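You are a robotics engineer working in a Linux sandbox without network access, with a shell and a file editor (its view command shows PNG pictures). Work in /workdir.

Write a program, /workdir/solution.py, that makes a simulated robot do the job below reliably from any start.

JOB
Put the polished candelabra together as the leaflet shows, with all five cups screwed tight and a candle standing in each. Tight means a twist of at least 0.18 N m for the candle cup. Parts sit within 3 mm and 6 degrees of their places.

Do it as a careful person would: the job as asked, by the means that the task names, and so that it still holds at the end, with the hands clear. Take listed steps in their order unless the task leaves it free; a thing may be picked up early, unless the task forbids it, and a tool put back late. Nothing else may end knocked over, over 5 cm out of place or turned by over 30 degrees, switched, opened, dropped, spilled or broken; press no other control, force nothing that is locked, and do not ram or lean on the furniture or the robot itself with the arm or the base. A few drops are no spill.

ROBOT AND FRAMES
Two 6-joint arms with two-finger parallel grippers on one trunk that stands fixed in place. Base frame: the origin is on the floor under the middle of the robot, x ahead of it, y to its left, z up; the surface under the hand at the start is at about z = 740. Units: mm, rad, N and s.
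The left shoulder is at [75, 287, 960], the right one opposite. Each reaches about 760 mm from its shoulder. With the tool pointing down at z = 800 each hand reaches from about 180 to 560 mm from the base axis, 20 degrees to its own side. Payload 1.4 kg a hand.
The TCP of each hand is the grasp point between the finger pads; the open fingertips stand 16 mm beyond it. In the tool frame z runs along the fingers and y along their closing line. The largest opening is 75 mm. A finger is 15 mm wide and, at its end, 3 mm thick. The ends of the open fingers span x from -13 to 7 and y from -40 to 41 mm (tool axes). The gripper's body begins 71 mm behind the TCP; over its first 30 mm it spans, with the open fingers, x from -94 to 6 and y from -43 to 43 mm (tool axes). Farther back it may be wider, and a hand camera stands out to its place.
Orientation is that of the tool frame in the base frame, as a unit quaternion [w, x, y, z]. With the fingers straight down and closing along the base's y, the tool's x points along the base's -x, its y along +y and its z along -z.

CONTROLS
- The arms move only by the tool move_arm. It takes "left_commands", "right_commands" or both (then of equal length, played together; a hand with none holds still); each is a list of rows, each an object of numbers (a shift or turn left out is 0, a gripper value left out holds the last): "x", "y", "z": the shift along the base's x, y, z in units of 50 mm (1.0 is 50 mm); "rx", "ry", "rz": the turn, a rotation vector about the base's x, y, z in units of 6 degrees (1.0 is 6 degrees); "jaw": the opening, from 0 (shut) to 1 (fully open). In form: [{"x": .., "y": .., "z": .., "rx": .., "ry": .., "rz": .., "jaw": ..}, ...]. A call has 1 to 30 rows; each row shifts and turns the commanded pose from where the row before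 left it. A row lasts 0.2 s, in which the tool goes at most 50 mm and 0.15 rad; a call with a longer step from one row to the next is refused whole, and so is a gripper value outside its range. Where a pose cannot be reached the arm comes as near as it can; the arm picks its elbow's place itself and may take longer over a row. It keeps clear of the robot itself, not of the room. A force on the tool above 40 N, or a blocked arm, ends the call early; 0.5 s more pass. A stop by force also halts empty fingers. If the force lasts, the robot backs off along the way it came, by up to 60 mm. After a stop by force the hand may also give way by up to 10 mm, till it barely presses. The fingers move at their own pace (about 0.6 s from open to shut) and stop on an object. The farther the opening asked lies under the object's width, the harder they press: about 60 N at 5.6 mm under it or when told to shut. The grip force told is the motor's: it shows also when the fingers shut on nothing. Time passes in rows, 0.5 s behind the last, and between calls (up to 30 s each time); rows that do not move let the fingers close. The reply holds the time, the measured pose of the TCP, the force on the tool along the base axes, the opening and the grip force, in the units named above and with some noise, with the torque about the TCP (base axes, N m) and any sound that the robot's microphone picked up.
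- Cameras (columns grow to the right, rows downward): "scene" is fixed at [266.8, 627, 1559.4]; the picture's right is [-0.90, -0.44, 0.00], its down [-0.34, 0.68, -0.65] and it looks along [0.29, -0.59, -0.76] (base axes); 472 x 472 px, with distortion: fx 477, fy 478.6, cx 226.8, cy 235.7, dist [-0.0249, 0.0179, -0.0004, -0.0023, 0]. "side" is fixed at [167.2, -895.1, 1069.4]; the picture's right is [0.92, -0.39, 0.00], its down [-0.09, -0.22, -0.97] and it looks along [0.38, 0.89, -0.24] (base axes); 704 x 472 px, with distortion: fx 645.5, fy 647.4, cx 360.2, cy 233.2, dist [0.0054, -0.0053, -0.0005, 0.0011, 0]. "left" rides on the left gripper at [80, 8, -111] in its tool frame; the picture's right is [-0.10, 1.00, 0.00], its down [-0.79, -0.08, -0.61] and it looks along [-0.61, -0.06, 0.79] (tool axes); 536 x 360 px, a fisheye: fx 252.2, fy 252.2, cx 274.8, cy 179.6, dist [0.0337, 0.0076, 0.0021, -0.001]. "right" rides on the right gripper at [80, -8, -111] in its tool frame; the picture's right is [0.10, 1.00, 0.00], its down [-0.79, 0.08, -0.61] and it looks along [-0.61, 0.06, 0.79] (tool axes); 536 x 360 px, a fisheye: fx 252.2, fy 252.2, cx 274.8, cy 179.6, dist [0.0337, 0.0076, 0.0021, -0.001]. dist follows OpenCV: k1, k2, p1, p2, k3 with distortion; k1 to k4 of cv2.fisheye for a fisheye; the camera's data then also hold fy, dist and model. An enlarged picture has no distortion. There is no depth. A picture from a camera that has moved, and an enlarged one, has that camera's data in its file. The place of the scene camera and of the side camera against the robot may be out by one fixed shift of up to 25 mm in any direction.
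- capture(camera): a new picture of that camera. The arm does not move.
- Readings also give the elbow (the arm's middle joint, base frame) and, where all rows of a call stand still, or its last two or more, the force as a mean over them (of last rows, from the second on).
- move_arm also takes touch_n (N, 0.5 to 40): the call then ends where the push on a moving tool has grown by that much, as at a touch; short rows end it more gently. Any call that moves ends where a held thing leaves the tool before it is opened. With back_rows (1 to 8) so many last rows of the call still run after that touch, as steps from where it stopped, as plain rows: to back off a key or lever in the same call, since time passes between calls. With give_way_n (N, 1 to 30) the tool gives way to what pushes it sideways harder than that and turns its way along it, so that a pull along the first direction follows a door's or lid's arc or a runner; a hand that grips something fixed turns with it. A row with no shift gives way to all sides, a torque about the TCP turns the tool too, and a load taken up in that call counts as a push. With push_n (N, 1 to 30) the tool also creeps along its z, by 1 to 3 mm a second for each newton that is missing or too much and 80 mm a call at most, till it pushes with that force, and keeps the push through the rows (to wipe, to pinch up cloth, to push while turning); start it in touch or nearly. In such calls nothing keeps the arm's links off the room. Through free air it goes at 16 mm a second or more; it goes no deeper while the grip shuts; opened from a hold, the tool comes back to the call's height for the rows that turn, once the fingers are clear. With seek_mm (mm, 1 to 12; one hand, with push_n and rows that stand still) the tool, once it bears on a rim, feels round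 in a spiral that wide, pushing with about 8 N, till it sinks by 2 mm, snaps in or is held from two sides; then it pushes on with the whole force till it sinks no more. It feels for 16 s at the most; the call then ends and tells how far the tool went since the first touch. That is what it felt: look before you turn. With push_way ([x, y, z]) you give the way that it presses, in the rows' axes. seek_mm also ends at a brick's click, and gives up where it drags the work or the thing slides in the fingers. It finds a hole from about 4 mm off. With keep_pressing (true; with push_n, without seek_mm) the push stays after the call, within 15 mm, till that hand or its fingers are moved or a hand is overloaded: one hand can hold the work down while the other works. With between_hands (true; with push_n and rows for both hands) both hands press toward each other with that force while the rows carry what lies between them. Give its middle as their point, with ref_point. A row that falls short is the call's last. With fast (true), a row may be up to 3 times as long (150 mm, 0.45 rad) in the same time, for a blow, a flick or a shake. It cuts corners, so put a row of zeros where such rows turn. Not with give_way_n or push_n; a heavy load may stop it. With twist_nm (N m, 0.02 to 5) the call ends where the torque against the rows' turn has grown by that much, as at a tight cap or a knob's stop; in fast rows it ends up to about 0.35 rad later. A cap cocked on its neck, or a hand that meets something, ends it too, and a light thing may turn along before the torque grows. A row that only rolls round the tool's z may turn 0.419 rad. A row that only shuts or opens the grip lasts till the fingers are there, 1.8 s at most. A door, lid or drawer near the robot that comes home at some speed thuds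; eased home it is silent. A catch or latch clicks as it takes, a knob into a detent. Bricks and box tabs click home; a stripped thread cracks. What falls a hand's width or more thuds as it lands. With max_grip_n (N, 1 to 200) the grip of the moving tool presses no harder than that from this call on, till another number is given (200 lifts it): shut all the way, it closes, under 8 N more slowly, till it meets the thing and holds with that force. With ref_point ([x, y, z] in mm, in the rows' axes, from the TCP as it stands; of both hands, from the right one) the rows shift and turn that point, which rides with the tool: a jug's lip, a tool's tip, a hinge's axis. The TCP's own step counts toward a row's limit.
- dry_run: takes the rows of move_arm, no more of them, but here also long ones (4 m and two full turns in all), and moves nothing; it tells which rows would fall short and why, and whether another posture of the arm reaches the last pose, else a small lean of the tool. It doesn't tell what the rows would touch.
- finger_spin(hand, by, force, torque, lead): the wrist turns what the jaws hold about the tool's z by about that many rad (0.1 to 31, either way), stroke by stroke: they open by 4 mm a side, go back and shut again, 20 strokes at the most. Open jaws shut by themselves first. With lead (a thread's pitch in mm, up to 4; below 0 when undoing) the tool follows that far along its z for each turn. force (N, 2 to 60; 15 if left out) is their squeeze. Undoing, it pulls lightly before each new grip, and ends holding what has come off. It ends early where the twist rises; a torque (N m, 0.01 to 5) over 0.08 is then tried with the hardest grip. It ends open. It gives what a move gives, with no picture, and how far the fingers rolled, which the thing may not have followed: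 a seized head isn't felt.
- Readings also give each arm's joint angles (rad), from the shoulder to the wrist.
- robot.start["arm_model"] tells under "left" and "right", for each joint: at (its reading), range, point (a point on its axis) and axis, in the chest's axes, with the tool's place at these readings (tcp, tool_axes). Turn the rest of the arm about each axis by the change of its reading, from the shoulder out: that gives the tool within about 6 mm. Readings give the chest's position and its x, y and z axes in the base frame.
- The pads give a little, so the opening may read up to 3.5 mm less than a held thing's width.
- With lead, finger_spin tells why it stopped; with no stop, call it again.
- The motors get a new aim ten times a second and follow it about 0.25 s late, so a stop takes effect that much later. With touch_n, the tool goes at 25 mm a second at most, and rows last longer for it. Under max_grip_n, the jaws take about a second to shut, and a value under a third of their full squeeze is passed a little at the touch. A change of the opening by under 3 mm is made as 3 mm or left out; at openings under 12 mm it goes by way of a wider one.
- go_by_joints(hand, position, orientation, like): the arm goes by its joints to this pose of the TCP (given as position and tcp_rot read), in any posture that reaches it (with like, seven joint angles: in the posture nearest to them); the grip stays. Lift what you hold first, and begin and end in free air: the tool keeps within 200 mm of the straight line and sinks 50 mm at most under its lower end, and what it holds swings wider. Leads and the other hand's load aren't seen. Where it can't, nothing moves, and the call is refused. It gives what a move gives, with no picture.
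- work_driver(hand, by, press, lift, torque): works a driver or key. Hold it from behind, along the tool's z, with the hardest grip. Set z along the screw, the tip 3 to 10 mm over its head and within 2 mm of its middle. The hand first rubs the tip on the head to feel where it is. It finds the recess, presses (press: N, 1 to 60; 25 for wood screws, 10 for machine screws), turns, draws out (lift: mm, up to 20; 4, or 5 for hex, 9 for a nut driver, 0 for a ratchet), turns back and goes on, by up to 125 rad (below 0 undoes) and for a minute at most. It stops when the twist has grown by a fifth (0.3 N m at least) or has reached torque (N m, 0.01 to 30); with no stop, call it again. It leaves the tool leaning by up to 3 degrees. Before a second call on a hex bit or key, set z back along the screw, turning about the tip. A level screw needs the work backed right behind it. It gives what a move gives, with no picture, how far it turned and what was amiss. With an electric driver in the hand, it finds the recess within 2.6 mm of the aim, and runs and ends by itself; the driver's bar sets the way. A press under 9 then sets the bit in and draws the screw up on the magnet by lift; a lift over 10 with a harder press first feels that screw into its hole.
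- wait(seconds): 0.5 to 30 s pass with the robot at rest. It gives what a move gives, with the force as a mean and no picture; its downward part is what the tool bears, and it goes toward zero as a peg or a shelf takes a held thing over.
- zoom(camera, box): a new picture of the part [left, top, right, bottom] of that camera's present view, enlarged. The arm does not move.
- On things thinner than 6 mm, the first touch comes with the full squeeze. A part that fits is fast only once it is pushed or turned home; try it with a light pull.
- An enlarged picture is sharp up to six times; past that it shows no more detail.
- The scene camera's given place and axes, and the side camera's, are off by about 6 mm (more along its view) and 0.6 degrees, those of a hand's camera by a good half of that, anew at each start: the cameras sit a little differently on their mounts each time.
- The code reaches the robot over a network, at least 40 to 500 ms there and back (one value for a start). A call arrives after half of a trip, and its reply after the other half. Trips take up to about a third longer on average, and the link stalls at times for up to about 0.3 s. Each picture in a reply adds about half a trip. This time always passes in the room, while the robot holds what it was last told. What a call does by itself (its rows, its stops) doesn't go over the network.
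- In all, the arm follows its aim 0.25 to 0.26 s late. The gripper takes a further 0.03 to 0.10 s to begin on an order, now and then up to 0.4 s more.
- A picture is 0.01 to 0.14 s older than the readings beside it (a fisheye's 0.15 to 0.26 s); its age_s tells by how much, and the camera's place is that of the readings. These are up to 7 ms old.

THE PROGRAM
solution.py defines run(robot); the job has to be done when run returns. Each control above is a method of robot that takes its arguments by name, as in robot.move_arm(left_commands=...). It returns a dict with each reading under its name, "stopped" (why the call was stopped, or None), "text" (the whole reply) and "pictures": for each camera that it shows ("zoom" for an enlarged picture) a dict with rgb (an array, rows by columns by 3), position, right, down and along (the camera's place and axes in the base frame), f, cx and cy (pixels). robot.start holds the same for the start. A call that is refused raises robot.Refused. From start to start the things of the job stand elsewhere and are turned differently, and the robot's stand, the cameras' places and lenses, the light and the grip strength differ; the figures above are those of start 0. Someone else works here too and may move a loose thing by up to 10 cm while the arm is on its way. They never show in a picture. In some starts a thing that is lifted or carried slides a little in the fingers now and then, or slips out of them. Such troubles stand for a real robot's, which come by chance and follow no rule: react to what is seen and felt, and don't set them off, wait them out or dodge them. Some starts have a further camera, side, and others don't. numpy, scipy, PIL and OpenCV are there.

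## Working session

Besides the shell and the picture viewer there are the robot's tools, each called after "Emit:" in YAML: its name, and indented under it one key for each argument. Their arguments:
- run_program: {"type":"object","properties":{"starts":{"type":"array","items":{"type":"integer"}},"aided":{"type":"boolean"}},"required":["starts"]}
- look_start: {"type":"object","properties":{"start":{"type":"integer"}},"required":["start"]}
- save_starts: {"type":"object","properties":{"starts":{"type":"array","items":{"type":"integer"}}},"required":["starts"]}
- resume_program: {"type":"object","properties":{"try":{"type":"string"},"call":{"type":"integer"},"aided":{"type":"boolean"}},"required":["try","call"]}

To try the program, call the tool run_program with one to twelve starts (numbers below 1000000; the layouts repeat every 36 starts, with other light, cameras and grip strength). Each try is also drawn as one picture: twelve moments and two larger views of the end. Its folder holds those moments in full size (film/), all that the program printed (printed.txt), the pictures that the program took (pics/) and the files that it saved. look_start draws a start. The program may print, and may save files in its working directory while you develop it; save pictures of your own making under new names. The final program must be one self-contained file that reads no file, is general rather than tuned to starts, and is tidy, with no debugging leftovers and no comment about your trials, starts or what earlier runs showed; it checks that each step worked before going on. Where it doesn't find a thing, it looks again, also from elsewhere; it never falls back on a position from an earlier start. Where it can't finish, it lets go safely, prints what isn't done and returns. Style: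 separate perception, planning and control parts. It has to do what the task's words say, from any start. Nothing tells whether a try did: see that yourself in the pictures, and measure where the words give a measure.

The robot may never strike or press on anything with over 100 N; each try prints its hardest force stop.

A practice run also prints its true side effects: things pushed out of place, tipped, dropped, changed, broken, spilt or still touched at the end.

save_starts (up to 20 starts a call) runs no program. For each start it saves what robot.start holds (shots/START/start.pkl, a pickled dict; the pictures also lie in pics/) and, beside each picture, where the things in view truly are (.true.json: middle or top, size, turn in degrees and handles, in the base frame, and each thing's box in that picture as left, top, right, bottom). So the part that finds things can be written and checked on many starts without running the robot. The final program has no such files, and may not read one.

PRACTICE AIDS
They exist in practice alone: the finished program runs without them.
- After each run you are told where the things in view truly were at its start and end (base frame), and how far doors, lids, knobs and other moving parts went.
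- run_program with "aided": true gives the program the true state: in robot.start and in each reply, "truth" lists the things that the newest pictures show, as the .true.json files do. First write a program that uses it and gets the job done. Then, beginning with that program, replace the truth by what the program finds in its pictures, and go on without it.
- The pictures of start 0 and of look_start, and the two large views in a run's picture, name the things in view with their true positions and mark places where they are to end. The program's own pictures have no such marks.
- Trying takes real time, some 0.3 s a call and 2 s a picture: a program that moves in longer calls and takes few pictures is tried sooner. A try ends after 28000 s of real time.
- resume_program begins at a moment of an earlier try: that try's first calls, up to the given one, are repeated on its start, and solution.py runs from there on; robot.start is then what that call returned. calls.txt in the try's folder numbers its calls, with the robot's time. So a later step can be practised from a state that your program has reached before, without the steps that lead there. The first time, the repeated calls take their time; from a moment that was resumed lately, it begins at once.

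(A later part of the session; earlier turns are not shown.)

```bash
cd /workdir && cat dev/src/e_control.py && cat dev/src/a_geometry.py
```

```text
# ======================================================================================
# Control: the link to the robot and the hands' moves
# ======================================================================================

STILL = np.zeros(6)


class Trouble(Exception):
    """A step did not work."""


class Hopeless(Trouble):
    """A step did not work, and trying it again will not help."""


def lose(thing, why):
    thing.lost = True
    raise Trouble(f"the {thing.kind} {why}")


class Link:
    """Passes calls to the robot and hands each new reading to the hands."""

    def __init__(self, robot):
        self.robot, self.start, self.reading = robot, robot.start, robot.start
        self.hands = []

    def call(self, name, **arguments):
        try:
            reply = getattr(self.robot, name)(**arguments)
        except self.robot.Refused as refusal:
            raise Trouble(f"{name} was refused: {refusal}") from refusal
        if "left_position" in reply:
            self.reading = reply
            for hand in self.hands:
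                hand.frame.update(*hand.readings())
        return reply


class Hand:
    """One arm and its gripper. All poses given to it are true poses, not readings."""

    def __init__(self, link, belief, side):
        self.link, self.side = link, side
        self.frame = ToolFrame(belief, Chain(link.start, side), *self.readings())
        self.fingers = Thing(belief, "fingers", self.frame, pose(),
                             [0.5, 0.15, 0.8, 0.004, 0.004, 0.002], OPEN_FINGERS)
        self.held = None
        link.hands.append(self)

    def value(self, name):
        return self.link.reading[f"{self.side}_{name}"]

    def readings(self):
        w, x, y, z = self.value("tcp_rot")
        return (pose(Rotation.from_quat([x, y, z, w]).as_matrix(), self.value("position")),
                np.array(self.value("joint angles"))[MOVING_JOINTS])

    def pose(self):
        return self.frame.world()

    def yaw(self):
        return self.frame.chain.yaw(self.pose())

    def hold(self):
        """The held thing's pose in the tool frame."""
        return inverse(self.pose()) @ self.held.world()

    def shapes(self, with_camera=True):
        T, half = self.pose(), self.value("width") / 2
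        shapes = [(FINGER_SHAPES[side], shifted(T, side * half * T[:3, 1])) for side in (1, -1)]
        return shapes + [(PALM_SHAPE, T)] + [(CAMERA_SHAPE, T)] * with_camera

    def play(self, rows, **options):
        return self.link.call("move_arm", **{f"{self.side}_commands": rows}, **options)["stopped"]

    def send(self, twists, jaw=None, **options):
        """Set the jaws, play one twist a row, and come to rest. Gives the reason of a stop."""
        rows = [dict(zip(("x", "y", "z", "rx", "ry", "rz"),
                         map(float, np.r_[t[:3] / 50, t[3:] / (6 * DEG)])))
                for t in [*twists, STILL, STILL]]
        rest = rows[-2:]
        if jaw is not None:
            rows.insert(0, {"jaw": float(np.clip(jaw / FULL_OPEN, 0, 1))})
        for k in range(0, len(rows), 30):
            stop = self.play(rows[k:k + 30], **options)
            if stop:
                self.play(rest)
                return stop
        return None

    def move(self, *goals, step=35.0, jaw=None, **options):
        """Go through poses on straight lines, by at most step mm a row."""
        twists, here, joints = [], self.frame.read, self.frame.joints
        for goal in goals:
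            read, joints = self.frame.read_for(goal, joints)
            twist = twist_between(here, read)
            way, angle = np.linalg.norm(twist[:3]), np.linalg.norm(twist[3:])
            count = int(max(way / step, angle / 0.148)) + 1
            twists += [twist / count] * count
            here = read
        if len(twists) > 1:
            twists = [twists[0] * 0.35, twists[0] * 0.65, *twists[1:-1],
                      twists[-1] * 0.65, twists[-1] * 0.35]
        return self.send(twists, jaw, **options)

    def miss(self, goal):
        """How far the hand is from a pose, in mm; its height counts half."""
        miss = twist_between(self.pose(), goal)
        return max(np.linalg.norm(miss[:2]), abs(miss[2]) / 2, 40 * np.linalg.norm(miss[3:]))

    def settle(self, goal, within, tries=4):
        """Correct what the joints' friction leaves."""
        for _ in range(tries):
            if self.miss(goal) > within:
                self.move(goal)

    def lower(self, goal, step, force):
        """Go down to a pose, or till something bears. Friction can pass for that, so try twice."""
        for _ in range(2):
            if not self.move(goal, step=step, touch_n=force) or self.frame.at()[2] < goal[2, 3] + 3:
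                break

    def arc(self, point, axis, angle):
        """Poses that turn the tool about an axis through a point."""
        count = int(abs(angle) / 0.135) + 1
        return [turned_about(self.pose(), point, axis * angle * (k + 1) / count)
                for k in range(count)]

    def open(self, width=FULL_OPEN):
        self.send([], jaw=width)

    def shut(self, force):
        self.send([], jaw=0, max_grip_n=force)

    def holds(self, kind):
        return abs(self.value("width") - GRIPS[kind].width) < 4.5

    def carrying(self, point, axis, yaw):
        """The tool's pose, with this yaw, that has the held thing at a point and along an axis."""
        T = self.held.world()
        R = turn_onto(T[:3, 2], axis)
        R = turn(wrap(yaw - tool_yaw(pose(R) @ self.pose())) * axis) @ R
        return pose(R @ T[:3, :3], point) @ inverse(T) @ self.pose()


class Mover:
    """Gets the hands about. One hand at a time is busy; the other is parked."""

    PARKING = (250, 420, 950, 0, 0)

    def __init__(self, scene):
        self.scene, self.busy = scene, None

    @staticmethod
    def station(hand, x, y, z, yaw, pitch):
        """A pose given for the left hand, with angles in degrees; mirrored for the right one."""
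        side = 1 if hand.side == "left" else -1
        return pose(tool_axes(side * yaw * DEG, pitch * DEG), (x, side * y, z))

    def travel(self, hand, goal, jaw=None):
        """Take a hand to a pose on a clear way."""
        if self.busy is not hand:
            self.park()
        self.busy = hand
        width = max(hand.value("width"), jaw or 0)
        way = route(hand, goal, width, Obstacles(self.scene, hand.held))
        if way is None:
            raise Trouble("there is no clear way")
        stop = hand.move(*way, jaw=jaw)
        self.check_hold(hand)
        if stop:
            raise Trouble(f"a move was {stop}")

    def park(self):
        if self.busy:
            self.travel(self.busy, self.station(self.busy, *self.PARKING))
        self.busy = None

    def check_hold(self, hand):
        thing = hand.held
        if thing and not hand.holds(thing.kind):
            hand.held = None
            below = np.r_[thing.at()[:2], self.scene.level(thing.at())]
            self.scene.lay(thing, pose(turn(heading(thing.world()[:3, 0]) * UP), below), 40)
            lose(thing, "has slipped out of the fingers")

    def back_off(self):
        """After trouble: let go of what is not carried, and rise till the hand is clear."""
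        hand = self.busy
        if hand is None:
            return
        if not hand.held:
            hand.open(max(hand.value("width") + 10, 40))
        obstacles, top = Obstacles(self.scene, hand.held), hand.pose()
        for rise in range(0, 180, 10):
            higher = shifted(hand.pose(), rise * UP)
            if reach(hand, [higher]) < 0.02:
                break
            top = higher
            if obstacles.around(hand, top, hand.value("width")) > 14:
                break
        hand.move(top, step=8)


"""Puts the candelabra together: collar, baluster, arm cross, sleeve, pans, cups, candles.

Units are mm, rad, N and s. A pose is a 4 x 4 matrix. The file has five parts: geometry,
shapes, perception, planning and control; run() at its end goes through the leaflet's steps.
"""
from contextlib import suppress
from itertools import islice, product

import cv2
import numpy as np
from scipy.linalg import block_diag
from scipy.spatial import ConvexHull, cKDTree
from scipy.spatial.transform import Rotation

# ======================================================================================
# Geometry
# ======================================================================================

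UP = np.array([0.0, 0.0, 1.0])
DEG = np.pi / 180


def unit(v):
    v = np.asarray(v, float)
    return v / (np.linalg.norm(v, axis=-1, keepdims=True) + 1e-12)


def skew(v):
    return np.array([[0, -v[2], v[1]], [v[2], 0, -v[0]], [-v[1], v[0], 0]])


def turn(vector):
    """Rotation matrix of a rotation vector."""
    return cv2.Rodrigues(np.array(vector, float))[0]


def turn_vector(R):
    """Rotation vector of a rotation matrix."""
    v = np.array([R[2, 1] - R[1, 2], R[0, 2] - R[2, 0], R[1, 0] - R[0, 1]]) / 2
    sine, cosine = np.linalg.norm(v), (np.trace(R) - 1) / 2
    if cosine < -0.99:
        return Rotation.from_matrix(R).as_rotvec()
    return v * np.arctan2(sine, cosine) / sine if sine > 1e-12 else v


def turn_onto(a, b):
    """The least rotation that takes direction a to direction b."""
    axis = np.cross(a, b)
    if np.linalg.norm(axis) < 1e-9:
        axis = np.cross(a, [0.6, 0.8, 0.0])
    return turn(unit(axis) * angle_between(a, b))


def angle_between(a, b):
    return np.arctan2(np.linalg.norm(np.cross(a, b)), np.dot(a, b))


def pose(R=np.eye(3), at=(0, 0, 0)):
    T = np.eye(4)
    T[:3, :3], T[:3, 3] = R, at
    return T


def inverse(T):
    return pose(T[:3, :3].T, -T[:3, :3].T @ T[:3, 3])


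def to_world(T, points):
    return np.asarray(points, float) @ T[:3, :3].T + T[:3, 3]


def to_local(T, points):
    return (np.asarray(points, float) - T[:3, 3]) @ T[:3, :3]


def shifted(T, by):
    return pose(T[:3, :3], T[:3, 3] + by)


def twisted(T, twist):
    """T shifted by twist[:3] and turned about its own origin by twist[3:]."""
    return pose(turn(twist[3:]) @ T[:3, :3], T[:3, 3] + twist[:3])


def turned_about(T, point, vector):
    R = turn(vector)
    return pose(R @ T[:3, :3], point + R @ (T[:3, 3] - point))


def twist_between(A, B):
    return np.r_[B[:3, 3] - A[:3, 3], turn_vector(B[:3, :3] @ A[:3, :3].T)]


def lever(offset):
    """Maps a twist about one point to the twist about a point that lies offset from it."""
    M = np.eye(6)
    M[:3, 3:] = -skew(offset)
    return M


def heading(v):
    return np.arctan2(v[1], v[0])


def flat(angle):
    """The level unit vector with this heading."""
    return np.array([np.cos(angle), np.sin(angle), 0.0])


def wrap(angle, period=2 * np.pi):
    return (angle + period / 2) % period - period / 2


def tool_axes(yaw, pitch):
    """Fingers down, leaning away from the hand's camera by pitch, then turned about z by yaw."""
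    return turn(yaw * UP) @ turn([0, -pitch, 0]) @ np.diag([-1.0, 1.0, -1.0])


def tool_yaw(T):
    return heading(np.cross(T[:3, 1], UP))


def upright_pitch(hold):
    """The tool's pitch at which a thing stands upright, from the thing's pose in the tool."""
    return np.arctan2(-hold[0, 2], -hold[2, 2])
```

```bash
cd /workdir && sed -n 1,400p dev/src/c_perception.py
```

```text
# ======================================================================================
# Perception: cameras, edges, and one joint estimate of where everything is
# ======================================================================================

class View:
    """One picture and its lens. Its pose is set from the estimate, not from the readings."""

    def __init__(self, picture):
        self.rgb = picture["rgb"]
        self.size = np.array(self.rgb.shape[1::-1])
        self.focal = np.array([picture["f"], picture.get("fy", picture["f"])], float)
        self.middle = np.array([picture["cx"], picture["cy"]], float)
        self.model, self.dist = picture.get("model"), picture.get("dist")
        axes = np.array([picture["right"], picture["down"], picture["along"]]).T
        self.pose = pose(Rotation.from_matrix(axes).as_matrix(), picture["position"])
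        self.cache = {}

    def project(self, points):
        local = to_local(self.pose, np.atleast_2d(points))
        k = self.dist
        if self.model == "fisheye":
            r = np.hypot(local[:, 0], local[:, 1]) + 1e-9
            a = np.arctan2(r, local[:, 2])
            xy = local[:, :2] * (a * np.polyval([k[3], k[2], k[1], k[0], 1], a * a) / r)[:, None]
        else:
            xy = local[:, :2] / np.maximum(local[:, 2:], 1.0)
            if self.model:
                x, y = xy.T
                r2 = x * x + y * y
                xy = (xy * np.polyval([k[4], k[1], k[0], 1], r2)[:, None]
                      + np.c_[2 * k[2] * x * y + k[3] * (r2 + 2 * x * x),
                              2 * k[3] * x * y + k[2] * (r2 + 2 * y * y)])
        return xy * self.focal + self.middle

    def shows(self, pixels, border=3):
        return ((pixels >= border) & (pixels < self.size - 1 - border)).all(1)

    def scale_at(self, point):
        """Pixels per mm."""
        return self.focal[0] / np.linalg.norm(point - self.pose[:3, 3])

    def motion(self, points):
        """Pixels per mm of shift along each base axis: points x 2 x 3."""
        here = self.project(points)
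        return np.stack([(self.project(points + 0.05 * e) - here) / 0.05 for e in np.eye(3)], 2)

    def tones(self, blur, shrink=1):
        """The picture with its highlights compressed."""
        if (blur, shrink) not in self.cache:
            image = np.sqrt(self.rgb.astype(np.float32) + 8)
            if shrink > 1:
                image = cv2.resize(image, None, fx=1 / shrink, fy=1 / shrink,
                                   interpolation=cv2.INTER_AREA)
            self.cache[blur, shrink] = cv2.GaussianBlur(image, (0, 0), blur)
        return self.cache[blur, shrink]

    def edges_along(self, pixels, normals, reach):
        """The clearest edges on each normal: their offsets in pixels, and strengths from 0 to 1."""
        blur = 1.0 if reach < 12 else 1.5
        step = blur / 2
        offsets = np.arange(-reach - 2 * step, reach + 2.1 * step, step)
        lines = []
        for aside in (-1.5, 0, 1.5):
            start = pixels + aside * blur * normals[:, ::-1] * [-1, 1]
            at = (start[:, None] + offsets[:, None] * normals[:, None]).astype(np.float32)
            lines.append(cv2.remap(self.tones(blur), at[..., 0], at[..., 1], cv2.INTER_CUBIC,
                                   borderMode=cv2.BORDER_REPLICATE))
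        mean = sum(lines) / 3
        slope = np.linalg.norm(mean[:, 2:] - mean[:, :-2], axis=2)
        askew = np.linalg.norm(lines[2] - lines[0], axis=2)[:, 2:-2] / 3
        before, here, after = slope[:, :-2], slope[:, 1:-1], slope[:, 2:]
        peak = (here > before) & (here >= after)
        where = offsets[2:-2] + np.where(peak, step / 2 * (before - after)
                                         / np.minimum(before - 2 * here + after, -1e-9), 0)
        strength = saturate(here - 1.5 * askew) * peak
        best = np.argsort(-strength, axis=1)[:, :max(3, int(reach / 4))]
        return np.take_along_axis(where, best, 1), np.take_along_axis(strength, best, 1)

    def edge_maps(self, shrink):
        """For eight directions, how much each pixel stands out as an edge of that direction."""
        if shrink not in self.cache:
            image = self.tones(0.8, shrink)
            gx, gy = cv2.Sobel(image, -1, 1, 0) / 8, cv2.Sobel(image, -1, 0, 1) / 8
            sizes = [np.linalg.norm(gx * c + gy * s, axis=2).astype(np.float32)
                     for c, s, _ in map(flat, np.arange(8) * np.pi / 8)]
            maps = [saturate(sizes[k] - 1.5 * sizes[k - 4]) for k in range(8)]
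            self.cache[shrink] = np.array([m - 0.7 * cv2.GaussianBlur(m, (0, 0), 5) for m in maps])
        return self.cache[shrink]

    def best_shifts(self, pixels, normals, reach, shrink):
        """The few shifts in the picture that lay an outline best on its edges."""
        r = int(np.ceil(reach / shrink))
        maps = np.pad(self.edge_maps(shrink), ((0, 0), (r + 1, r + 1), (r + 1, r + 1)))
        cells = np.round((pixels + 0.5) / shrink + 0.5).astype(int)
        ways = np.round(np.arctan2(normals[:, 1], normals[:, 0]) * 8 / np.pi).astype(int) % 8
        score = np.zeros((2 * r + 1, 2 * r + 1), np.float32)
        for (x, y), way in zip(cells, ways):
            score += maps[way, y:y + 2 * r + 1, x:x + 2 * r + 1]
        peaks = np.argwhere((score >= cv2.dilate(score, np.ones((5, 5))))
                            & (score >= score.max() - 0.25 * abs(score.max())))
        peaks = peaks[np.argsort(-score[tuple(peaks.T)])[:3]]
        return (peaks[:, ::-1] - r) * shrink


class Search:
    """Scores the places of a grid on the table and the tray as places of a thing in one picture."""

    STEP = 3.0

    def __init__(self, view, screens, grid):
        self.view, self.grid = view, grid
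        self.shrink = int(np.clip(view.scale_at(grid.mean((0, 1))) * self.STEP / 2, 1, 5))
        self.open = self.uncovered(screens)
        self.edges = self.open * [cv2.dilate(edges, np.ones((3, 3)))
                                  for edges in view.edge_maps(self.shrink)]
        red, green, blue = np.log(view.tones(0.8, self.shrink)).transpose(2, 0, 1) * 2
        warm, reddish = (tint - self.ground_tint(tint) for tint in (red - blue, red - green))
        alien = np.clip(np.maximum(warm / 0.4, reddish / 0.2) - 0.4, 0, 1)
        wax = np.clip((red - green - self.ground_tint(red - green).min() - 0.7) / 0.4, 0, 1)
        self.alien, self.wax = (2 * alien - 1) * self.open, wax * self.open

    def uncovered(self, screens):
        """1 where no known thing shows in the picture, else 0."""
        view = self.view
        image = np.ones(view.tones(0.8, self.shrink).shape[:2], np.float32)
        for shape, T in screens:
            for solid in shape.solids:
                points = to_world(T, solid.cloud)
                if to_local(view.pose, points)[:, 2].min() > 1:
                    pixels = np.int32(np.clip(view.project(points) / self.shrink, -4000, 4000))
                    if isinstance(solid, Block):
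                        cv2.fillConvexPoly(image, cv2.convexHull(pixels), 0)
                    else:
                        size = int(3 * view.scale_at(points[0]) / self.shrink) + 1
                        for pixel in pixels.tolist():
                            cv2.circle(image, pixel, size, 0, -1)
        return image

    def ground_tint(self, tint):
        """The tint of table and tray: of each, the least warm of what covers much of it."""
        ground = np.zeros_like(tint)
        for level in np.unique(self.grid[..., 2]):
            places = self.grid[self.grid[..., 2] == level][::7]
            values = self.read(np.where(self.open > 0, tint, np.nan), places, np.nan)
            shown = np.isfinite(values)
            if shown.sum() > 20 and level == TABLE:
                ground[:] = np.percentile(values[shown], 25)
            elif shown.sum() > 20:
                pixels = (self.view.project(places[shown]) / self.shrink).astype(np.int32)
                cv2.fillConvexPoly(ground, cv2.convexHull(pixels),
                                   float(np.percentile(values[shown], 25)))
        return ground

    def read(self, image, points, outside=0.0, ways=None):
        pixels = self.view.project(points.reshape(-1, 3))
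        shown = self.view.shows(pixels, 3 + self.shrink)
        x, y = (pixels * shown[:, None] / self.shrink + 0.5 / self.shrink).astype(int).T.reshape(
            2, *points.shape[:-1])
        return np.where(shown.reshape(x.shape), image[y, x] if ways is None else image[ways, y, x],
                        outside)

    def evidence(self, kind, T):
        """For each place: the outline lies on edges, and the body stands out from the table."""
        shape, places = SHAPES[kind], self.grid.reshape(-1, 3)
        body = to_world(T, some(shape.cloud, 41))
        colour = 2 * self.wax if kind == "candle" else self.alien
        likely = np.flatnonzero(self.read(colour, body[::5] + places[:, None]).mean(1)
                                > (-0.2 if kind == "cross" else 0.3))
        patches = np.unique(places[likely, :2] // 60, axis=0, return_inverse=True)[1].ravel()
        score = np.zeros(len(places), np.float32)
        for patch in np.unique(patches):
            members = likely[patches == patch]
            at, middle = places[members, None], places[members].mean(0)
            eye = to_local(shifted(T, middle), self.view.pose[:3, 3])
            points, tangents = shape.outline(eye, shape.radius / 10)
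            shown = some(np.flatnonzero(~shape.hides(points, eye)), 80)
            points, tangents = points[shown], tangents[shown]
            aside = 4 * unit(np.cross(tangents, points - eye))
            ring = np.vstack([points + aside, points - aside])
            ring = ring[~shape.hides(ring + 200 * unit(ring - eye), eye)]
            along = np.einsum("nij,nj->ni", self.view.motion(to_world(T, points) + middle),
                              tangents @ T[:3, :3].T)
            ways = np.round(np.arctan2(along[:, 0], -along[:, 1]) * 8 / np.pi).astype(int) % 8
            edge = self.read(self.edges, to_world(T, points) + at, ways=ways).mean(1)
            inside = self.read(colour, body + at).mean(1)
            outside = self.read(colour, to_world(T, ring) + at).mean(1)
            score[members] = 0.5 * edge + 0.3 * (inside - outside)
        return score.reshape(self.grid.shape[:2])

    def peaks(self, maps, poses, count):
        """The best few poses, no two at the same place; each map belongs to one of the poses."""
        best, which = np.max(maps, axis=0), np.argmax(maps, axis=0)
        tops = np.argwhere((best >= cv2.dilate(best, np.ones((9, 9)))) & (best > 0.3))
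        tops = tops[np.argsort(-best[tuple(tops.T)])[:count]]
        return [(best[i, j], shifted(poses[which[i, j]], self.grid[i, j])) for i, j in tops]

    def among(self, kind, poses, count):
        return self.peaks([self.evidence(kind, T) for T in poses], poses, count)

    def standing(self, kind, last):
        """Poses of a thing that stands upright. If it is round, it keeps its last heading."""
        if kind == "tray":
            return self.tray()
        yaws = np.arange(0, 90, 5) * DEG if kind == "cross" else [heading(last[:3, 0])]
        return self.among(kind, [pose(turn(yaw * UP)) for yaw in yaws], 3)

    def fallen(self, kind):
        """Poses of a thing that is upside down or lies on its side, either way round."""
        found = []
        for tilt in FALLEN.get(kind, ()):
            yaws = [0] if tilt == 180 else range(0, 360, 10)
            poses = [resting(kind, turn(yaw * DEG * UP) @ turn([0, tilt * DEG, 0])) for yaw in yaws]
            for worth, T in self.among(kind, poses, 2):
                found.append((worth, T))
                if tilt < 180:
                    middle = to_world(T, SHAPES[kind].centre)
                    found.append((worth, turned_about(T, middle, np.pi * UP)))
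        return found

    def tray(self):
        """The tray is a board that stands out from the table, with a row of candles."""
        board = self.read(self.alien, self.grid + TRAY_TOP * UP).astype(np.float32)
        candles = cv2.dilate(self.evidence("candle", pose(at=TRAY_TOP * UP)), np.ones((3, 3)))
        rim = np.array([(x, y) for x in np.linspace(-1, 1, 7) for y in np.linspace(-1, 1, 5)
                        if max(abs(x), abs(y)) == 1])
        probes = ([(board, 0.3 / len(rim), at) for at in rim * (np.array(TRAY_HALF) - 9)]
                  + [(board, -0.3 / len(rim), at) for at in rim * (np.array(TRAY_HALF) + 9)]
                  + [(candles, 0.1, (column, TRAY_ROWS["candle"][0])) for column in TRAY_COLUMNS])
        poses = [pose(turn(yaw * UP)) for yaw in np.arange(0, 360, 2) * DEG]
        maps = [sum(weight * self.beside(image, T[:2, :2] @ at) for image, weight, at in probes)
                for T in poses]
        return self.peaks(maps, poses, 2)

    def beside(self, scores, offset):
        """For each place of the grid, the score of the place that lies offset from it."""
        shift = np.c_[np.eye(2), offset[::-1] / -self.STEP]
        return cv2.warpAffine(scores, shift, scores.shape[::-1])


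def some(items, count):
    """At most so many of the items, evenly spread."""
    return items[np.linspace(0, len(items) - 1, min(len(items), count)).astype(int)]


def saturate(slope):
    squared = np.maximum(slope, 0) ** 2
    return squared / (squared + 0.04)


class Belief:
    """The covariance of the errors of all frames (an extended Kalman filter)."""

    def __init__(self):
        self.cov = np.zeros((0, 0))
        self.frames = []

    def add(self, frame, sigma):
        index = np.arange(len(sigma)) + len(self.cov)
        self.cov = block_diag(self.cov, np.diag(np.square(sigma)))
        self.frames.append(frame)
        return index

    def fade(self, index, keep, sigma):
        """Keep a share of these errors and add new ones of size sigma."""
        self.cov[index] *= keep
        self.cov[:, index] *= keep
        self.cov[index, index] += np.square(sigma)

    def replace(self, index, J):
        """These errors become J @ (all errors)."""
        rows = J @ self.cov
        block = rows @ J.T
        self.cov[index], self.cov[:, index] = rows, rows.T
        self.cov[np.ix_(index, index)] = block

    def correct(self, errors):
        for frame in self.frames:
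            frame.nudge(errors[frame.index])


def sigmas(across, along, tilt, yaw=0.0):
    return np.array([across, across, along, tilt, tilt, yaw])


class Frame:
    """An uncertain pose, given in its parent's frame (None: the room)."""

    def __init__(self, belief, parent, local, sigma):
        self.belief, self.parent, self.local = belief, parent, local
        self.index = belief.add(self, sigma)

    def world(self):
        return self.parent.world() @ self.local if self.parent else self.local

    def at(self):
        return self.world()[:3, 3]

    def axis(self):
        return self.world()[:3, 2]

    def jacobian(self, point):
        """How all errors shift and turn this frame, as a twist about a point."""
        if self.parent:
            J, axes = self.parent.jacobian(point), self.parent.world()[:3, :3]
        else:
            J, axes = np.zeros((6, len(self.belief.cov))), np.eye(3)
        J[:, self.index] += lever(point - self.at()) @ block_diag(axes, axes)
        return J

    def nudge(self, errors):
        self.local = twisted(self.local, errors)

    def attach(self, parent, local, sigma):
        self.parent, self.local = parent, local
        self.belief.fade(self.index, 0.0, sigma)

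    def hand_over(self, parent):
        """Stay in place, as sure as before, but from now on ride with another frame."""
        T, J = self.world(), self.jacobian(self.at())
        if parent:
            axes = parent.world()[:3, :3].T
            J = block_diag(axes, axes) @ (J - parent.jacobian(self.at()))
            T = inverse(parent.world()) @ T
        self.belief.replace(self.index, J)
        self.parent, self.local = parent, T

    def loosen(self, sigma):
        self.belief.fade(self.index, 1.0, sigma)

    def set_offset(self, k, value, sigma):
        """Something has pushed the frame to this coordinate along its parent's axis k."""
        self.local[k, 3] = value
        self.belief.fade(self.index[k:k + 1], 0.0, sigma)


class Thing(Frame):
    """A frame with a shape.

    If it gets lost, it is first looked for at its haunts. tried lists the yaws with which a hand
    has failed to take it from where it is.
    """

    def __init__(self, belief, kind, parent, local, sigma, shape=None):
        super().__init__(belief, parent, local, sigma)
        self.kind, self.shape = kind, shape or SHAPES[kind]
        self.lost, self.haunts, self.tried, self.seat = False, [], [], None

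    def base(self):
        """The thing at the bottom of the pile that this one is in."""
        return self.parent.base() if isinstance(self.parent, Thing) else self

    def cloud(self):
        return to_world(self.world(), self.shape.cloud)

    def centre(self):
        return to_world(self.world(), self.shape.centre)


class ToolFrame:
    """Where a hand truly is: its reading, plus what the motors do not see.

    The errors are six joint offsets, five of the arm's footing, three of sag, the first joint's
    play, and a last small twist for the rest, which fades as the hand travels.
    """

    SIGMA = np.array([0.012, 0.012, 0.012, 0.05, 0.035, 0.04, 10, 7, 5, 0.012, 0.012,
                      0.008, 0.008, 0.01, 0.001])
    REST = np.array([0.55, 0.55, 0.4, 0.002, 0.002, 0.002])
    PLAY = 0.002

    def __init__(self, belief, chain, read, joints):
        self.belief, self.chain, self.parent = belief, chain, None
        self.errors = np.zeros(len(self.SIGMA) + 6)
        self.index = belief.add(self, np.r_[self.SIGMA, self.REST])
        self.read, self.joints, self.true = read, joints, None
        self.flank = 0.0

    def update(self, read, joints):
        step = twist_between(self.read, read)
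        way = np.linalg.norm(step[:3]) + 150 * np.linalg.norm(step[3:])
        keep = np.exp(-(way + 25 * (way > 0.5)) / 200)
        self.errors[-6:] *= keep
        self.belief.fade(self.index[-6:], keep, self.REST * np.sqrt(1 - keep ** 2))
        self.flank = self.flank_at(joints)
        self.read, self.joints, self.true = read, joints, None

    def flank_at(self, joints):
        """Where in its play, from -1 to 1, the first joint lies after a move to these joints."""
        return np.clip(self.flank - (joints[0] - self.joints[0]) / self.PLAY, -1, 1)

    def sag_arms(self, joints):
        T, points, axes = self.chain.links(joints)
        outward = np.cross(axes[1], UP)
        return np.array([(points[4] - points[1]) @ outward / 300,
                         (points[4] - points[2]) @ outward / 300,
                         (T[:3, 3] - points[3]) @ outward / 100])

    def true_of(self, read, joints):
        e = self.errors
        bent = joints + e[:6] + np.r_[(self.PLAY + e[14]) * self.flank_at(joints),
```

```bash
cd /workdir && sed -n 400,770p dev/src/c_perception.py
```

```text
        bent = joints + e[:6] + np.r_[(self.PLAY + e[14]) * self.flank_at(joints),
                                      e[11:14] * self.sag_arms(joints), 0, 0]
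        T = self.chain.links(bent)[0] @ inverse(self.chain.links(joints)[0]) @ read
        T = shifted(turned_about(T, self.chain.root, np.r_[e[9:11], 0]), e[6:9])
        return twisted(T, e[-6:])

    def read_for(self, true, joints):
        """The reading, and the joints, at which the hand truly has this pose."""
        read = twisted(true, twist_between(self.world(), self.read))
        for _ in range(3):
            joints = self.chain.solve(read, joints)[0]
            read = twisted(read, twist_between(self.true_of(read, joints), true))
        return read, joints

    def world(self):
        if self.true is None:
            self.true = self.true_of(self.read, self.joints)
        return self.true

    def at(self):
        return self.world()[:3, 3]

    def jacobian(self, point):
        by_joints = self.chain.jacobian(self.joints + self.errors[:6])[1]
        by_footing = lever(self.at() - self.chain.root)[:, :5]
        own = np.c_[by_joints, by_footing, by_joints[:, 1:4] * self.sag_arms(self.joints),
                    by_joints[:, 0] * self.flank, np.eye(6)]
        J = np.zeros((6, len(self.belief.cov)))
        J[:, self.index] = lever(point - self.at()) @ own
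        return J

    def nudge(self, errors):
        self.errors += errors
        self.true = None


class Fit:
    """Lays the outlines of some things on the edges of one picture.

    The unknowns y are independent and of unit variance; spread @ y gives each thing's twist
    against the camera.
    """

    def __init__(self, belief, camera, view, things, screens):
        self.view, self.things, self.screens = view, things, screens
        view.pose = camera.world()
        self.poses = [thing.world() for thing in things]
        self.random = np.random.default_rng(0)
        relative = np.vstack([t.jacobian(t.at()) - camera.jacobian(t.at()) for t in things])
        cov = relative @ belief.cov @ relative.T + block_diag(*map(self.shape_error, things))
        size = np.tile([1, 1, 1, 50, 50, 50], len(things))
        values, vectors = np.linalg.eigh(cov * size * size[:, None])
        vectors, values = vectors[:, values > 1e-4], values[values > 1e-4]
        self.spread = vectors * np.sqrt(values) / size[:, None]
        self.gain = belief.cov @ relative.T @ (vectors / np.sqrt(values) * size[:, None])
        self.y, self.cov = np.zeros(len(values)), np.eye(len(values))
        self.scores, self.counts = np.zeros(len(things)), np.zeros(len(things))
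        self.score = self.exposed = 0.0

    def shape_error(self, thing):
        """What slightly wrong sizes and blurred edges may do to a thing's apparent pose."""
        line = thing.centre() - self.view.pose[:3, 3]
        pixel = 1 / self.view.scale_at(thing.centre())
        depth = (0.03 + 0.15 * pixel) / thing.shape.radius
        return block_diag(np.eye(3) * (0.03 + 0.1 * pixel) ** 2 + np.outer(line, line) * depth ** 2,
                          np.eye(3) * (1.5 * depth) ** 2)

    def moved(self, y):
        return [twisted(T, t) for T, t in zip(self.poses, (self.spread @ y).reshape(-1, 6))]

    def outlines(self, y):
        """Visible outline points: pixels, normals, pixels per unknown, and the thing of each."""
        view, eye = self.view, self.view.pose[:3, 3]
        placed = [(thing.shape, T) for thing, T in zip(self.things, self.moved(y))]
        points, tangents, owners = [], [], []
        for k, (shape, T) in enumerate(placed):
            step = max(0.6, 4 / view.scale_at(to_world(T, shape.centre)))
            p, t = shape.outline(to_local(T, eye), step)
            points.append(to_world(T, p))
            tangents.append(t @ T[:3, :3].T)
            owners.append(np.full(len(p), k))
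        points, tangents, owners = np.vstack(points), np.vstack(tangents), np.concatenate(owners)
        seen = np.flatnonzero(view.shows(view.project(points)))
        left = []
        for shape, T in placed + self.screens:
            if len(seen):
                seen = seen[~shape.hides(to_local(T, points[seen]), to_local(T, eye))]
            left.append(len(seen))
        self.exposed = left[-1] / max(left[len(placed) - 1], 1)
        seen = seen[::len(seen) // 1200 + 1]
        points, tangents, owners = points[seen], tangents[seen], owners[seen]
        motion = view.motion(points)
        normals = unit(np.einsum("nij,nj->ni", motion, tangents))[:, ::-1] * [1, -1]
        arms = points - np.array([T[:3, 3] for _, T in placed])[owners]
        motion = np.concatenate([motion, np.cross(arms[:, None], motion)], 2)
        motion = motion @ self.spread.reshape(len(placed), 6, -1)[owners]
        return view.project(points), normals, motion, owners

    def first_guesses(self):
        """Where the whole outline may lie; searched in the picture if that is very unsure."""
        pixels, normals, motion, _ = self.outlines(self.y)
        if len(pixels) < 15:
            return []
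        whole = motion.mean(0)
        reach = 3 * np.linalg.norm(whole, 2)
        if reach < 12:
            return [(self.y, self.cov)]
        size = np.linalg.det(np.cov(pixels.T)) ** 0.25
        shrink = int(np.clip(round(min(reach / 12, size / 14)), 1, 5))
        gain = whole.T @ np.linalg.inv(whole @ whole.T + np.eye(2) * (1.5 * shrink) ** 2)
        return [(gain @ shift, self.cov - gain @ whole)
                for shift in self.view.best_shifts(pixels, normals, min(reach, 250), shrink)]

    def refine(self, y, doubt):
        """One round: find the edges near the outline, then the unknowns that most agree with."""
        pixels, normals, motion, owners = self.outlines(y)
        if len(pixels) < 15:
            return None
        J = np.einsum("ni,nij->nj", normals, motion)
        reach = np.clip(2.5 * np.percentile(np.sqrt(((J @ doubt) * J).sum(1)), 85), 4, 30)
        offsets, strengths = self.view.edges_along(pixels, normals, reach)
        fine = max(0.7, reach / 14)
        coarse = max(fine, reach / 5)
        weight = min(0.2, 50 / len(J))

        def agreement(steps, width):
            return strengths * np.exp(-0.5 * ((offsets - (steps @ J.T)[..., None]) / width) ** 2)

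        draws = self.random.normal(size=(500, len(y))) * self.random.uniform(0.3, 1.2, (500, 1))
        draws = draws @ np.linalg.cholesky(doubt + 1e-10 * np.eye(len(y))).T
        grid = np.arange(-reach - 4 * coarse, reach + 4 * coarse, coarse / 2)
        table = (strengths[:, None]
                 * np.exp(-0.5 * ((grid[:, None] - offsets[:, None]) / coarse) ** 2)).max(2)
        cells = np.clip(np.round((draws @ J.T - grid[0]) / (coarse / 2)), 0, len(grid) - 1)
        rank = np.argsort(-table[np.arange(len(J)), cells.astype(int)].sum(1))
        steps = np.vstack([np.zeros(len(y)), draws[rank[:9]]])
        for width in np.r_[np.geomspace(coarse, fine, 6), fine, fine]:
            shares = agreement(steps, width)
            shares *= weight / width ** 2 / (shares.sum(2, keepdims=True) + 0.15)
            info = J.T @ (shares.sum(2)[..., None] * J) + np.eye(len(y))
            steps = np.linalg.solve(info, ((shares * offsets).sum(2) @ J - y)[..., None])[..., 0]
        hits = agreement(steps, 1.3 * fine).max(2)
        k = np.argmax(3 * weight * hits.sum(1) - 0.5 * ((y + steps) ** 2).sum(1))
        return y + steps[k], np.linalg.inv(info[k]), hits[k], owners

    def solve(self, guesses=None):
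        for y, doubt in self.first_guesses() if guesses is None else guesses:
            for widen in (25, 9, 4):
                result = self.refine(y, doubt)
                if result is None:
                    break
                y, cov, hits, owners = result
                doubt = np.linalg.inv(np.linalg.inv(cov) / widen + np.eye(len(y)))
            if result is not None and hits.mean() > self.score:
                self.y, self.cov, self.score = y, cov, hits.mean()
                self.counts = np.bincount(owners, minlength=len(self.things))
                self.scores = (np.bincount(owners, hits, len(self.things))
                               / np.maximum(self.counts, 1))
        return self

    def solve_near(self, within):
        """Solve, searching only about so many mm round the present estimate."""
        size = np.tile([1, 1, 1, 50, 50, 50], len(self.things))[:, None]
        moved = np.abs(self.spread * size).max(0)
        return self.solve([(self.y, np.diag(np.minimum(1, within / moved) ** 2))])

    def shows(self, *things):
        """Whether enough of these things' outlines is in view and lies on edges."""
        k = [self.things.index(thing) for thing in things]
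        return self.counts[k].sum() >= 12 and np.average(self.scores[k], 0, self.counts[k]) > 0.42

    def largest_shift(self):
        return np.abs((self.spread @ self.y).reshape(-1, 6) * [1, 1, 1, 100, 100, 100]).max()

    def commit(self, belief):
        belief.correct(self.gain @ self.y)
        belief.cov -= self.gain @ (np.eye(len(self.y)) - self.cov) @ self.gain.T
        belief.cov = (belief.cov + belief.cov.T) / 2


class Camera(Frame):
    def __init__(self, belief, name, picture, tool=None):
        self.name, self.lens = name, View(picture)
        if tool:
            local, sigma = inverse(tool.read) @ self.lens.pose, [3.5] * 3 + [0.007] * 3
        else:
            local, sigma = self.lens.pose, [14] * 3 + [0.012] * 3
        super().__init__(belief, tool, local, sigma)

    def box_around(self, points, margin):
        """The square of this camera's picture that holds the points, or None if it misses them."""
        self.lens.pose = self.world()
        pixels = self.lens.project(points)
        pixels = pixels[self.lens.shows(pixels)]
        if len(pixels) < 0.3 * len(points):
            return None
        middle = (pixels.min(0) + pixels.max(0)) / 2
        half = np.ptp(pixels, axis=0).max() / 2 + margin * self.lens.scale_at(points.mean(0))
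        half = np.clip(half, 42, self.lens.size.min() / 2 - 1)
        middle = np.clip(middle, half, self.lens.size - half)
        return [int(v) for v in np.r_[middle - half, middle + half]]


class Scene:
    """What is known of the room, and the means to look at it."""

    GOOD, SURE, CERTAIN = 0.38, 0.5, 0.57

    def __init__(self, link, belief, hands):
        self.link, self.belief, self.hands = link, belief, hands
        self.cameras = {name: Camera(belief, name, picture,
                                     hands[name].frame if name in hands else None)
                        for name, picture in link.start["pictures"].items()}
        self.fixed = [camera for name, camera in self.cameras.items() if name not in hands]
        self.things = []

    def add(self, kind, parent, local, sigma):
        self.things.append(Thing(self.belief, kind, parent, local, sigma))
        return self.things[-1]

    def known(self):
        return [thing for thing in self.things if not thing.lost and not thing.base().lost]

    def family(self, root):
        """A thing and all that rests on it."""
        return [root] + [t for child in self.things if child.parent is root
                         for t in self.family(child)]

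    def level(self, points):
        """The height of the table, or of the tray, under some points."""
        height = np.full(points.shape[:-1], TABLE)
        for tray in self.things:
            if tray.kind == "tray":
                local = to_local(tray.world(), points)
                height += TRAY_TOP * (np.abs(local[..., :2]) < TRAY_HALF).all(-1)
        return height

    def grid(self, low, high, step):
        """Places on the table and the tray."""
        xs, ys = (np.arange(a, b, step) for a, b in zip(low, high))
        grid = np.stack(np.meshgrid(xs, ys, [TABLE], indexing="ij"), -1)[:, :, 0]
        grid[..., 2] = self.level(grid)
        return grid

    def screens(self, camera, but):
        """All that may stand between a camera and what it looks at."""
        screens = [(t.shape, t.world()) for t in self.known() if t not in but]
        for name, hand in self.hands.items():
            if hand.fingers not in but:
                screens += hand.shapes(with_camera=name != camera.name)
        return screens

    def picture(self, camera, points=None, margin=5.0):
        """A new picture, enlarged round the points if there are any; None if it misses them."""
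        if points is None:
            return View(self.link.call("capture", camera=camera.name)["pictures"][camera.name])
        region = camera.box_around(points, margin)
        if region is None:
            return None
        return View(self.link.call("zoom", camera=camera.name, box=region)["pictures"]["zoom"])

    def overview(self, camera, area):
        """A new picture of an area of the table, or None if the camera does not show it."""
        if camera in self.fixed:
            return self.picture(camera, self.grid(*area, 30).reshape(-1, 3), 30)
        return self.picture(camera)

    def fit(self, camera, view, things):
        screens = self.screens(camera, things) + [(STAND, pose())]
        return Fit(self.belief, camera, view, things, screens)

    def accept(self, camera, fit):
        """Take a fit into the estimate. After a big change it is done again from there."""
        if fit.largest_shift() > 4:
            self.belief.correct(fit.gain @ fit.y)
            fit = self.fit(camera, fit.view, fit.things).solve_near(1.5)
        fit.commit(self.belief)
        return fit

    def observe(self, camera, view, things, slack=None):
        """Fit things to a picture and learn from it. Gives the fit, or None if they aren't there.

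        slack tells for some frames how far they may have slipped unseen. That they did is
        believed only if it makes the picture fit clearly better.
        """
        if view is None:
            return None
        fit, cov = self.fit(camera, view, things).solve(), self.belief.cov
        if slack:
            self.belief.cov = cov.copy()
            for frame, sigma in slack.items():
                frame.loosen(sigma)
            slipped = self.fit(camera, view, things).solve()
            if slipped.score > max(fit.score + (0.04 if things[1:] else 0.08), self.SURE):
                fit = slipped
            else:
                self.belief.cov = cov
        return self.accept(camera, fit) if fit.score > self.GOOD else None

    def doubt(self, a, b, point):
        """Covariance of the twist of one frame against another, about a point."""
        J = a.jacobian(point) - b.jacobian(point)
        return J @ self.belief.cov @ J.T

    def look(self, camera, things, points=None, slack=None):
        """Zoom in on things, or on some points of them, and fit them."""
        if points is None:
            points = np.vstack([thing.cloud() for thing in things])
        margin = 3 + 5 * bool(slack) + 2.5 * max(np.sqrt(np.linalg.eigvalsh(
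            self.doubt(thing, camera, points.mean(0))[:3, :3])[-1]) for thing in things[:3])
        return self.observe(camera, self.picture(camera, points, margin), things, slack)

    def see(self, camera, thing, slack):
        """Whether a thing is where it is believed to be, give or take the slack."""
        fit = self.look(camera, self.family(thing), slack={thing: slack})
        return fit is not None and fit.score > 0.45

    def search(self, camera, view, area):
        view.pose = camera.world()
        return Search(view, self.screens(camera, []), self.grid(*area, Search.STEP))

    def lay(self, thing, T, across, askew=False):
        """Believe that a thing lies loose at about this pose, across mm to either side."""
        if askew or T[2, 2] < 0.9999 or abs(T[2, 3] - self.level(T[:3, 3])) > 0.1:
            sigma = sigmas(across, 2.0, 0.1, 0.2)
        else:
            sigma = sigmas(across, 0.02, 0.0002, 0.2 * (thing.kind in ("cross", "tray")))
        thing.attach(None, T, sigma)

    def identify(self, camera, thing, poses, again=False):
        """Look closely at each pose proposed for a lost thing; take the best, if it is there.

        A thing that is searched for again may have fallen, so it may also lean on something.
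        """
        least, across = (self.CERTAIN, 8) if again else (self.SURE, 40)
        before, found = thing.world(), []

        def fitted(T, view, askew):
            self.lay(thing, T, across, askew)
            return self.fit(camera, view, self.family(thing)).solve_near(2.5)

        for T in poses:
            view = self.picture(camera, to_world(T, thing.shape.cloud), 12)
            for askew in (False, True)[:1 + again] if view else ():
                fit = fitted(T, view, askew)
                score = fit.score - 0.06 * askew
                if (score > least and fit.counts.sum() > 60 and fit.exposed > 0.5
                        and np.linalg.norm((fit.spread @ fit.y)[:3]) < 2 * across):
                    found.append(((score - 0.45) * fit.counts.sum(), T, view, askew))
        thing.lost = not found
        if found:
            self.accept(camera, fitted(*max(found, key=lambda option: option[0])[1:]))
        else:
            self.lay(thing, before, 40)


def likeliest(candidates):
    """The poses of those candidates whose worth comes near the best."""
    best = max((worth for worth, _ in candidates), default=0.0)
    return [T for worth, T in candidates if worth > 0.7 * best]
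```

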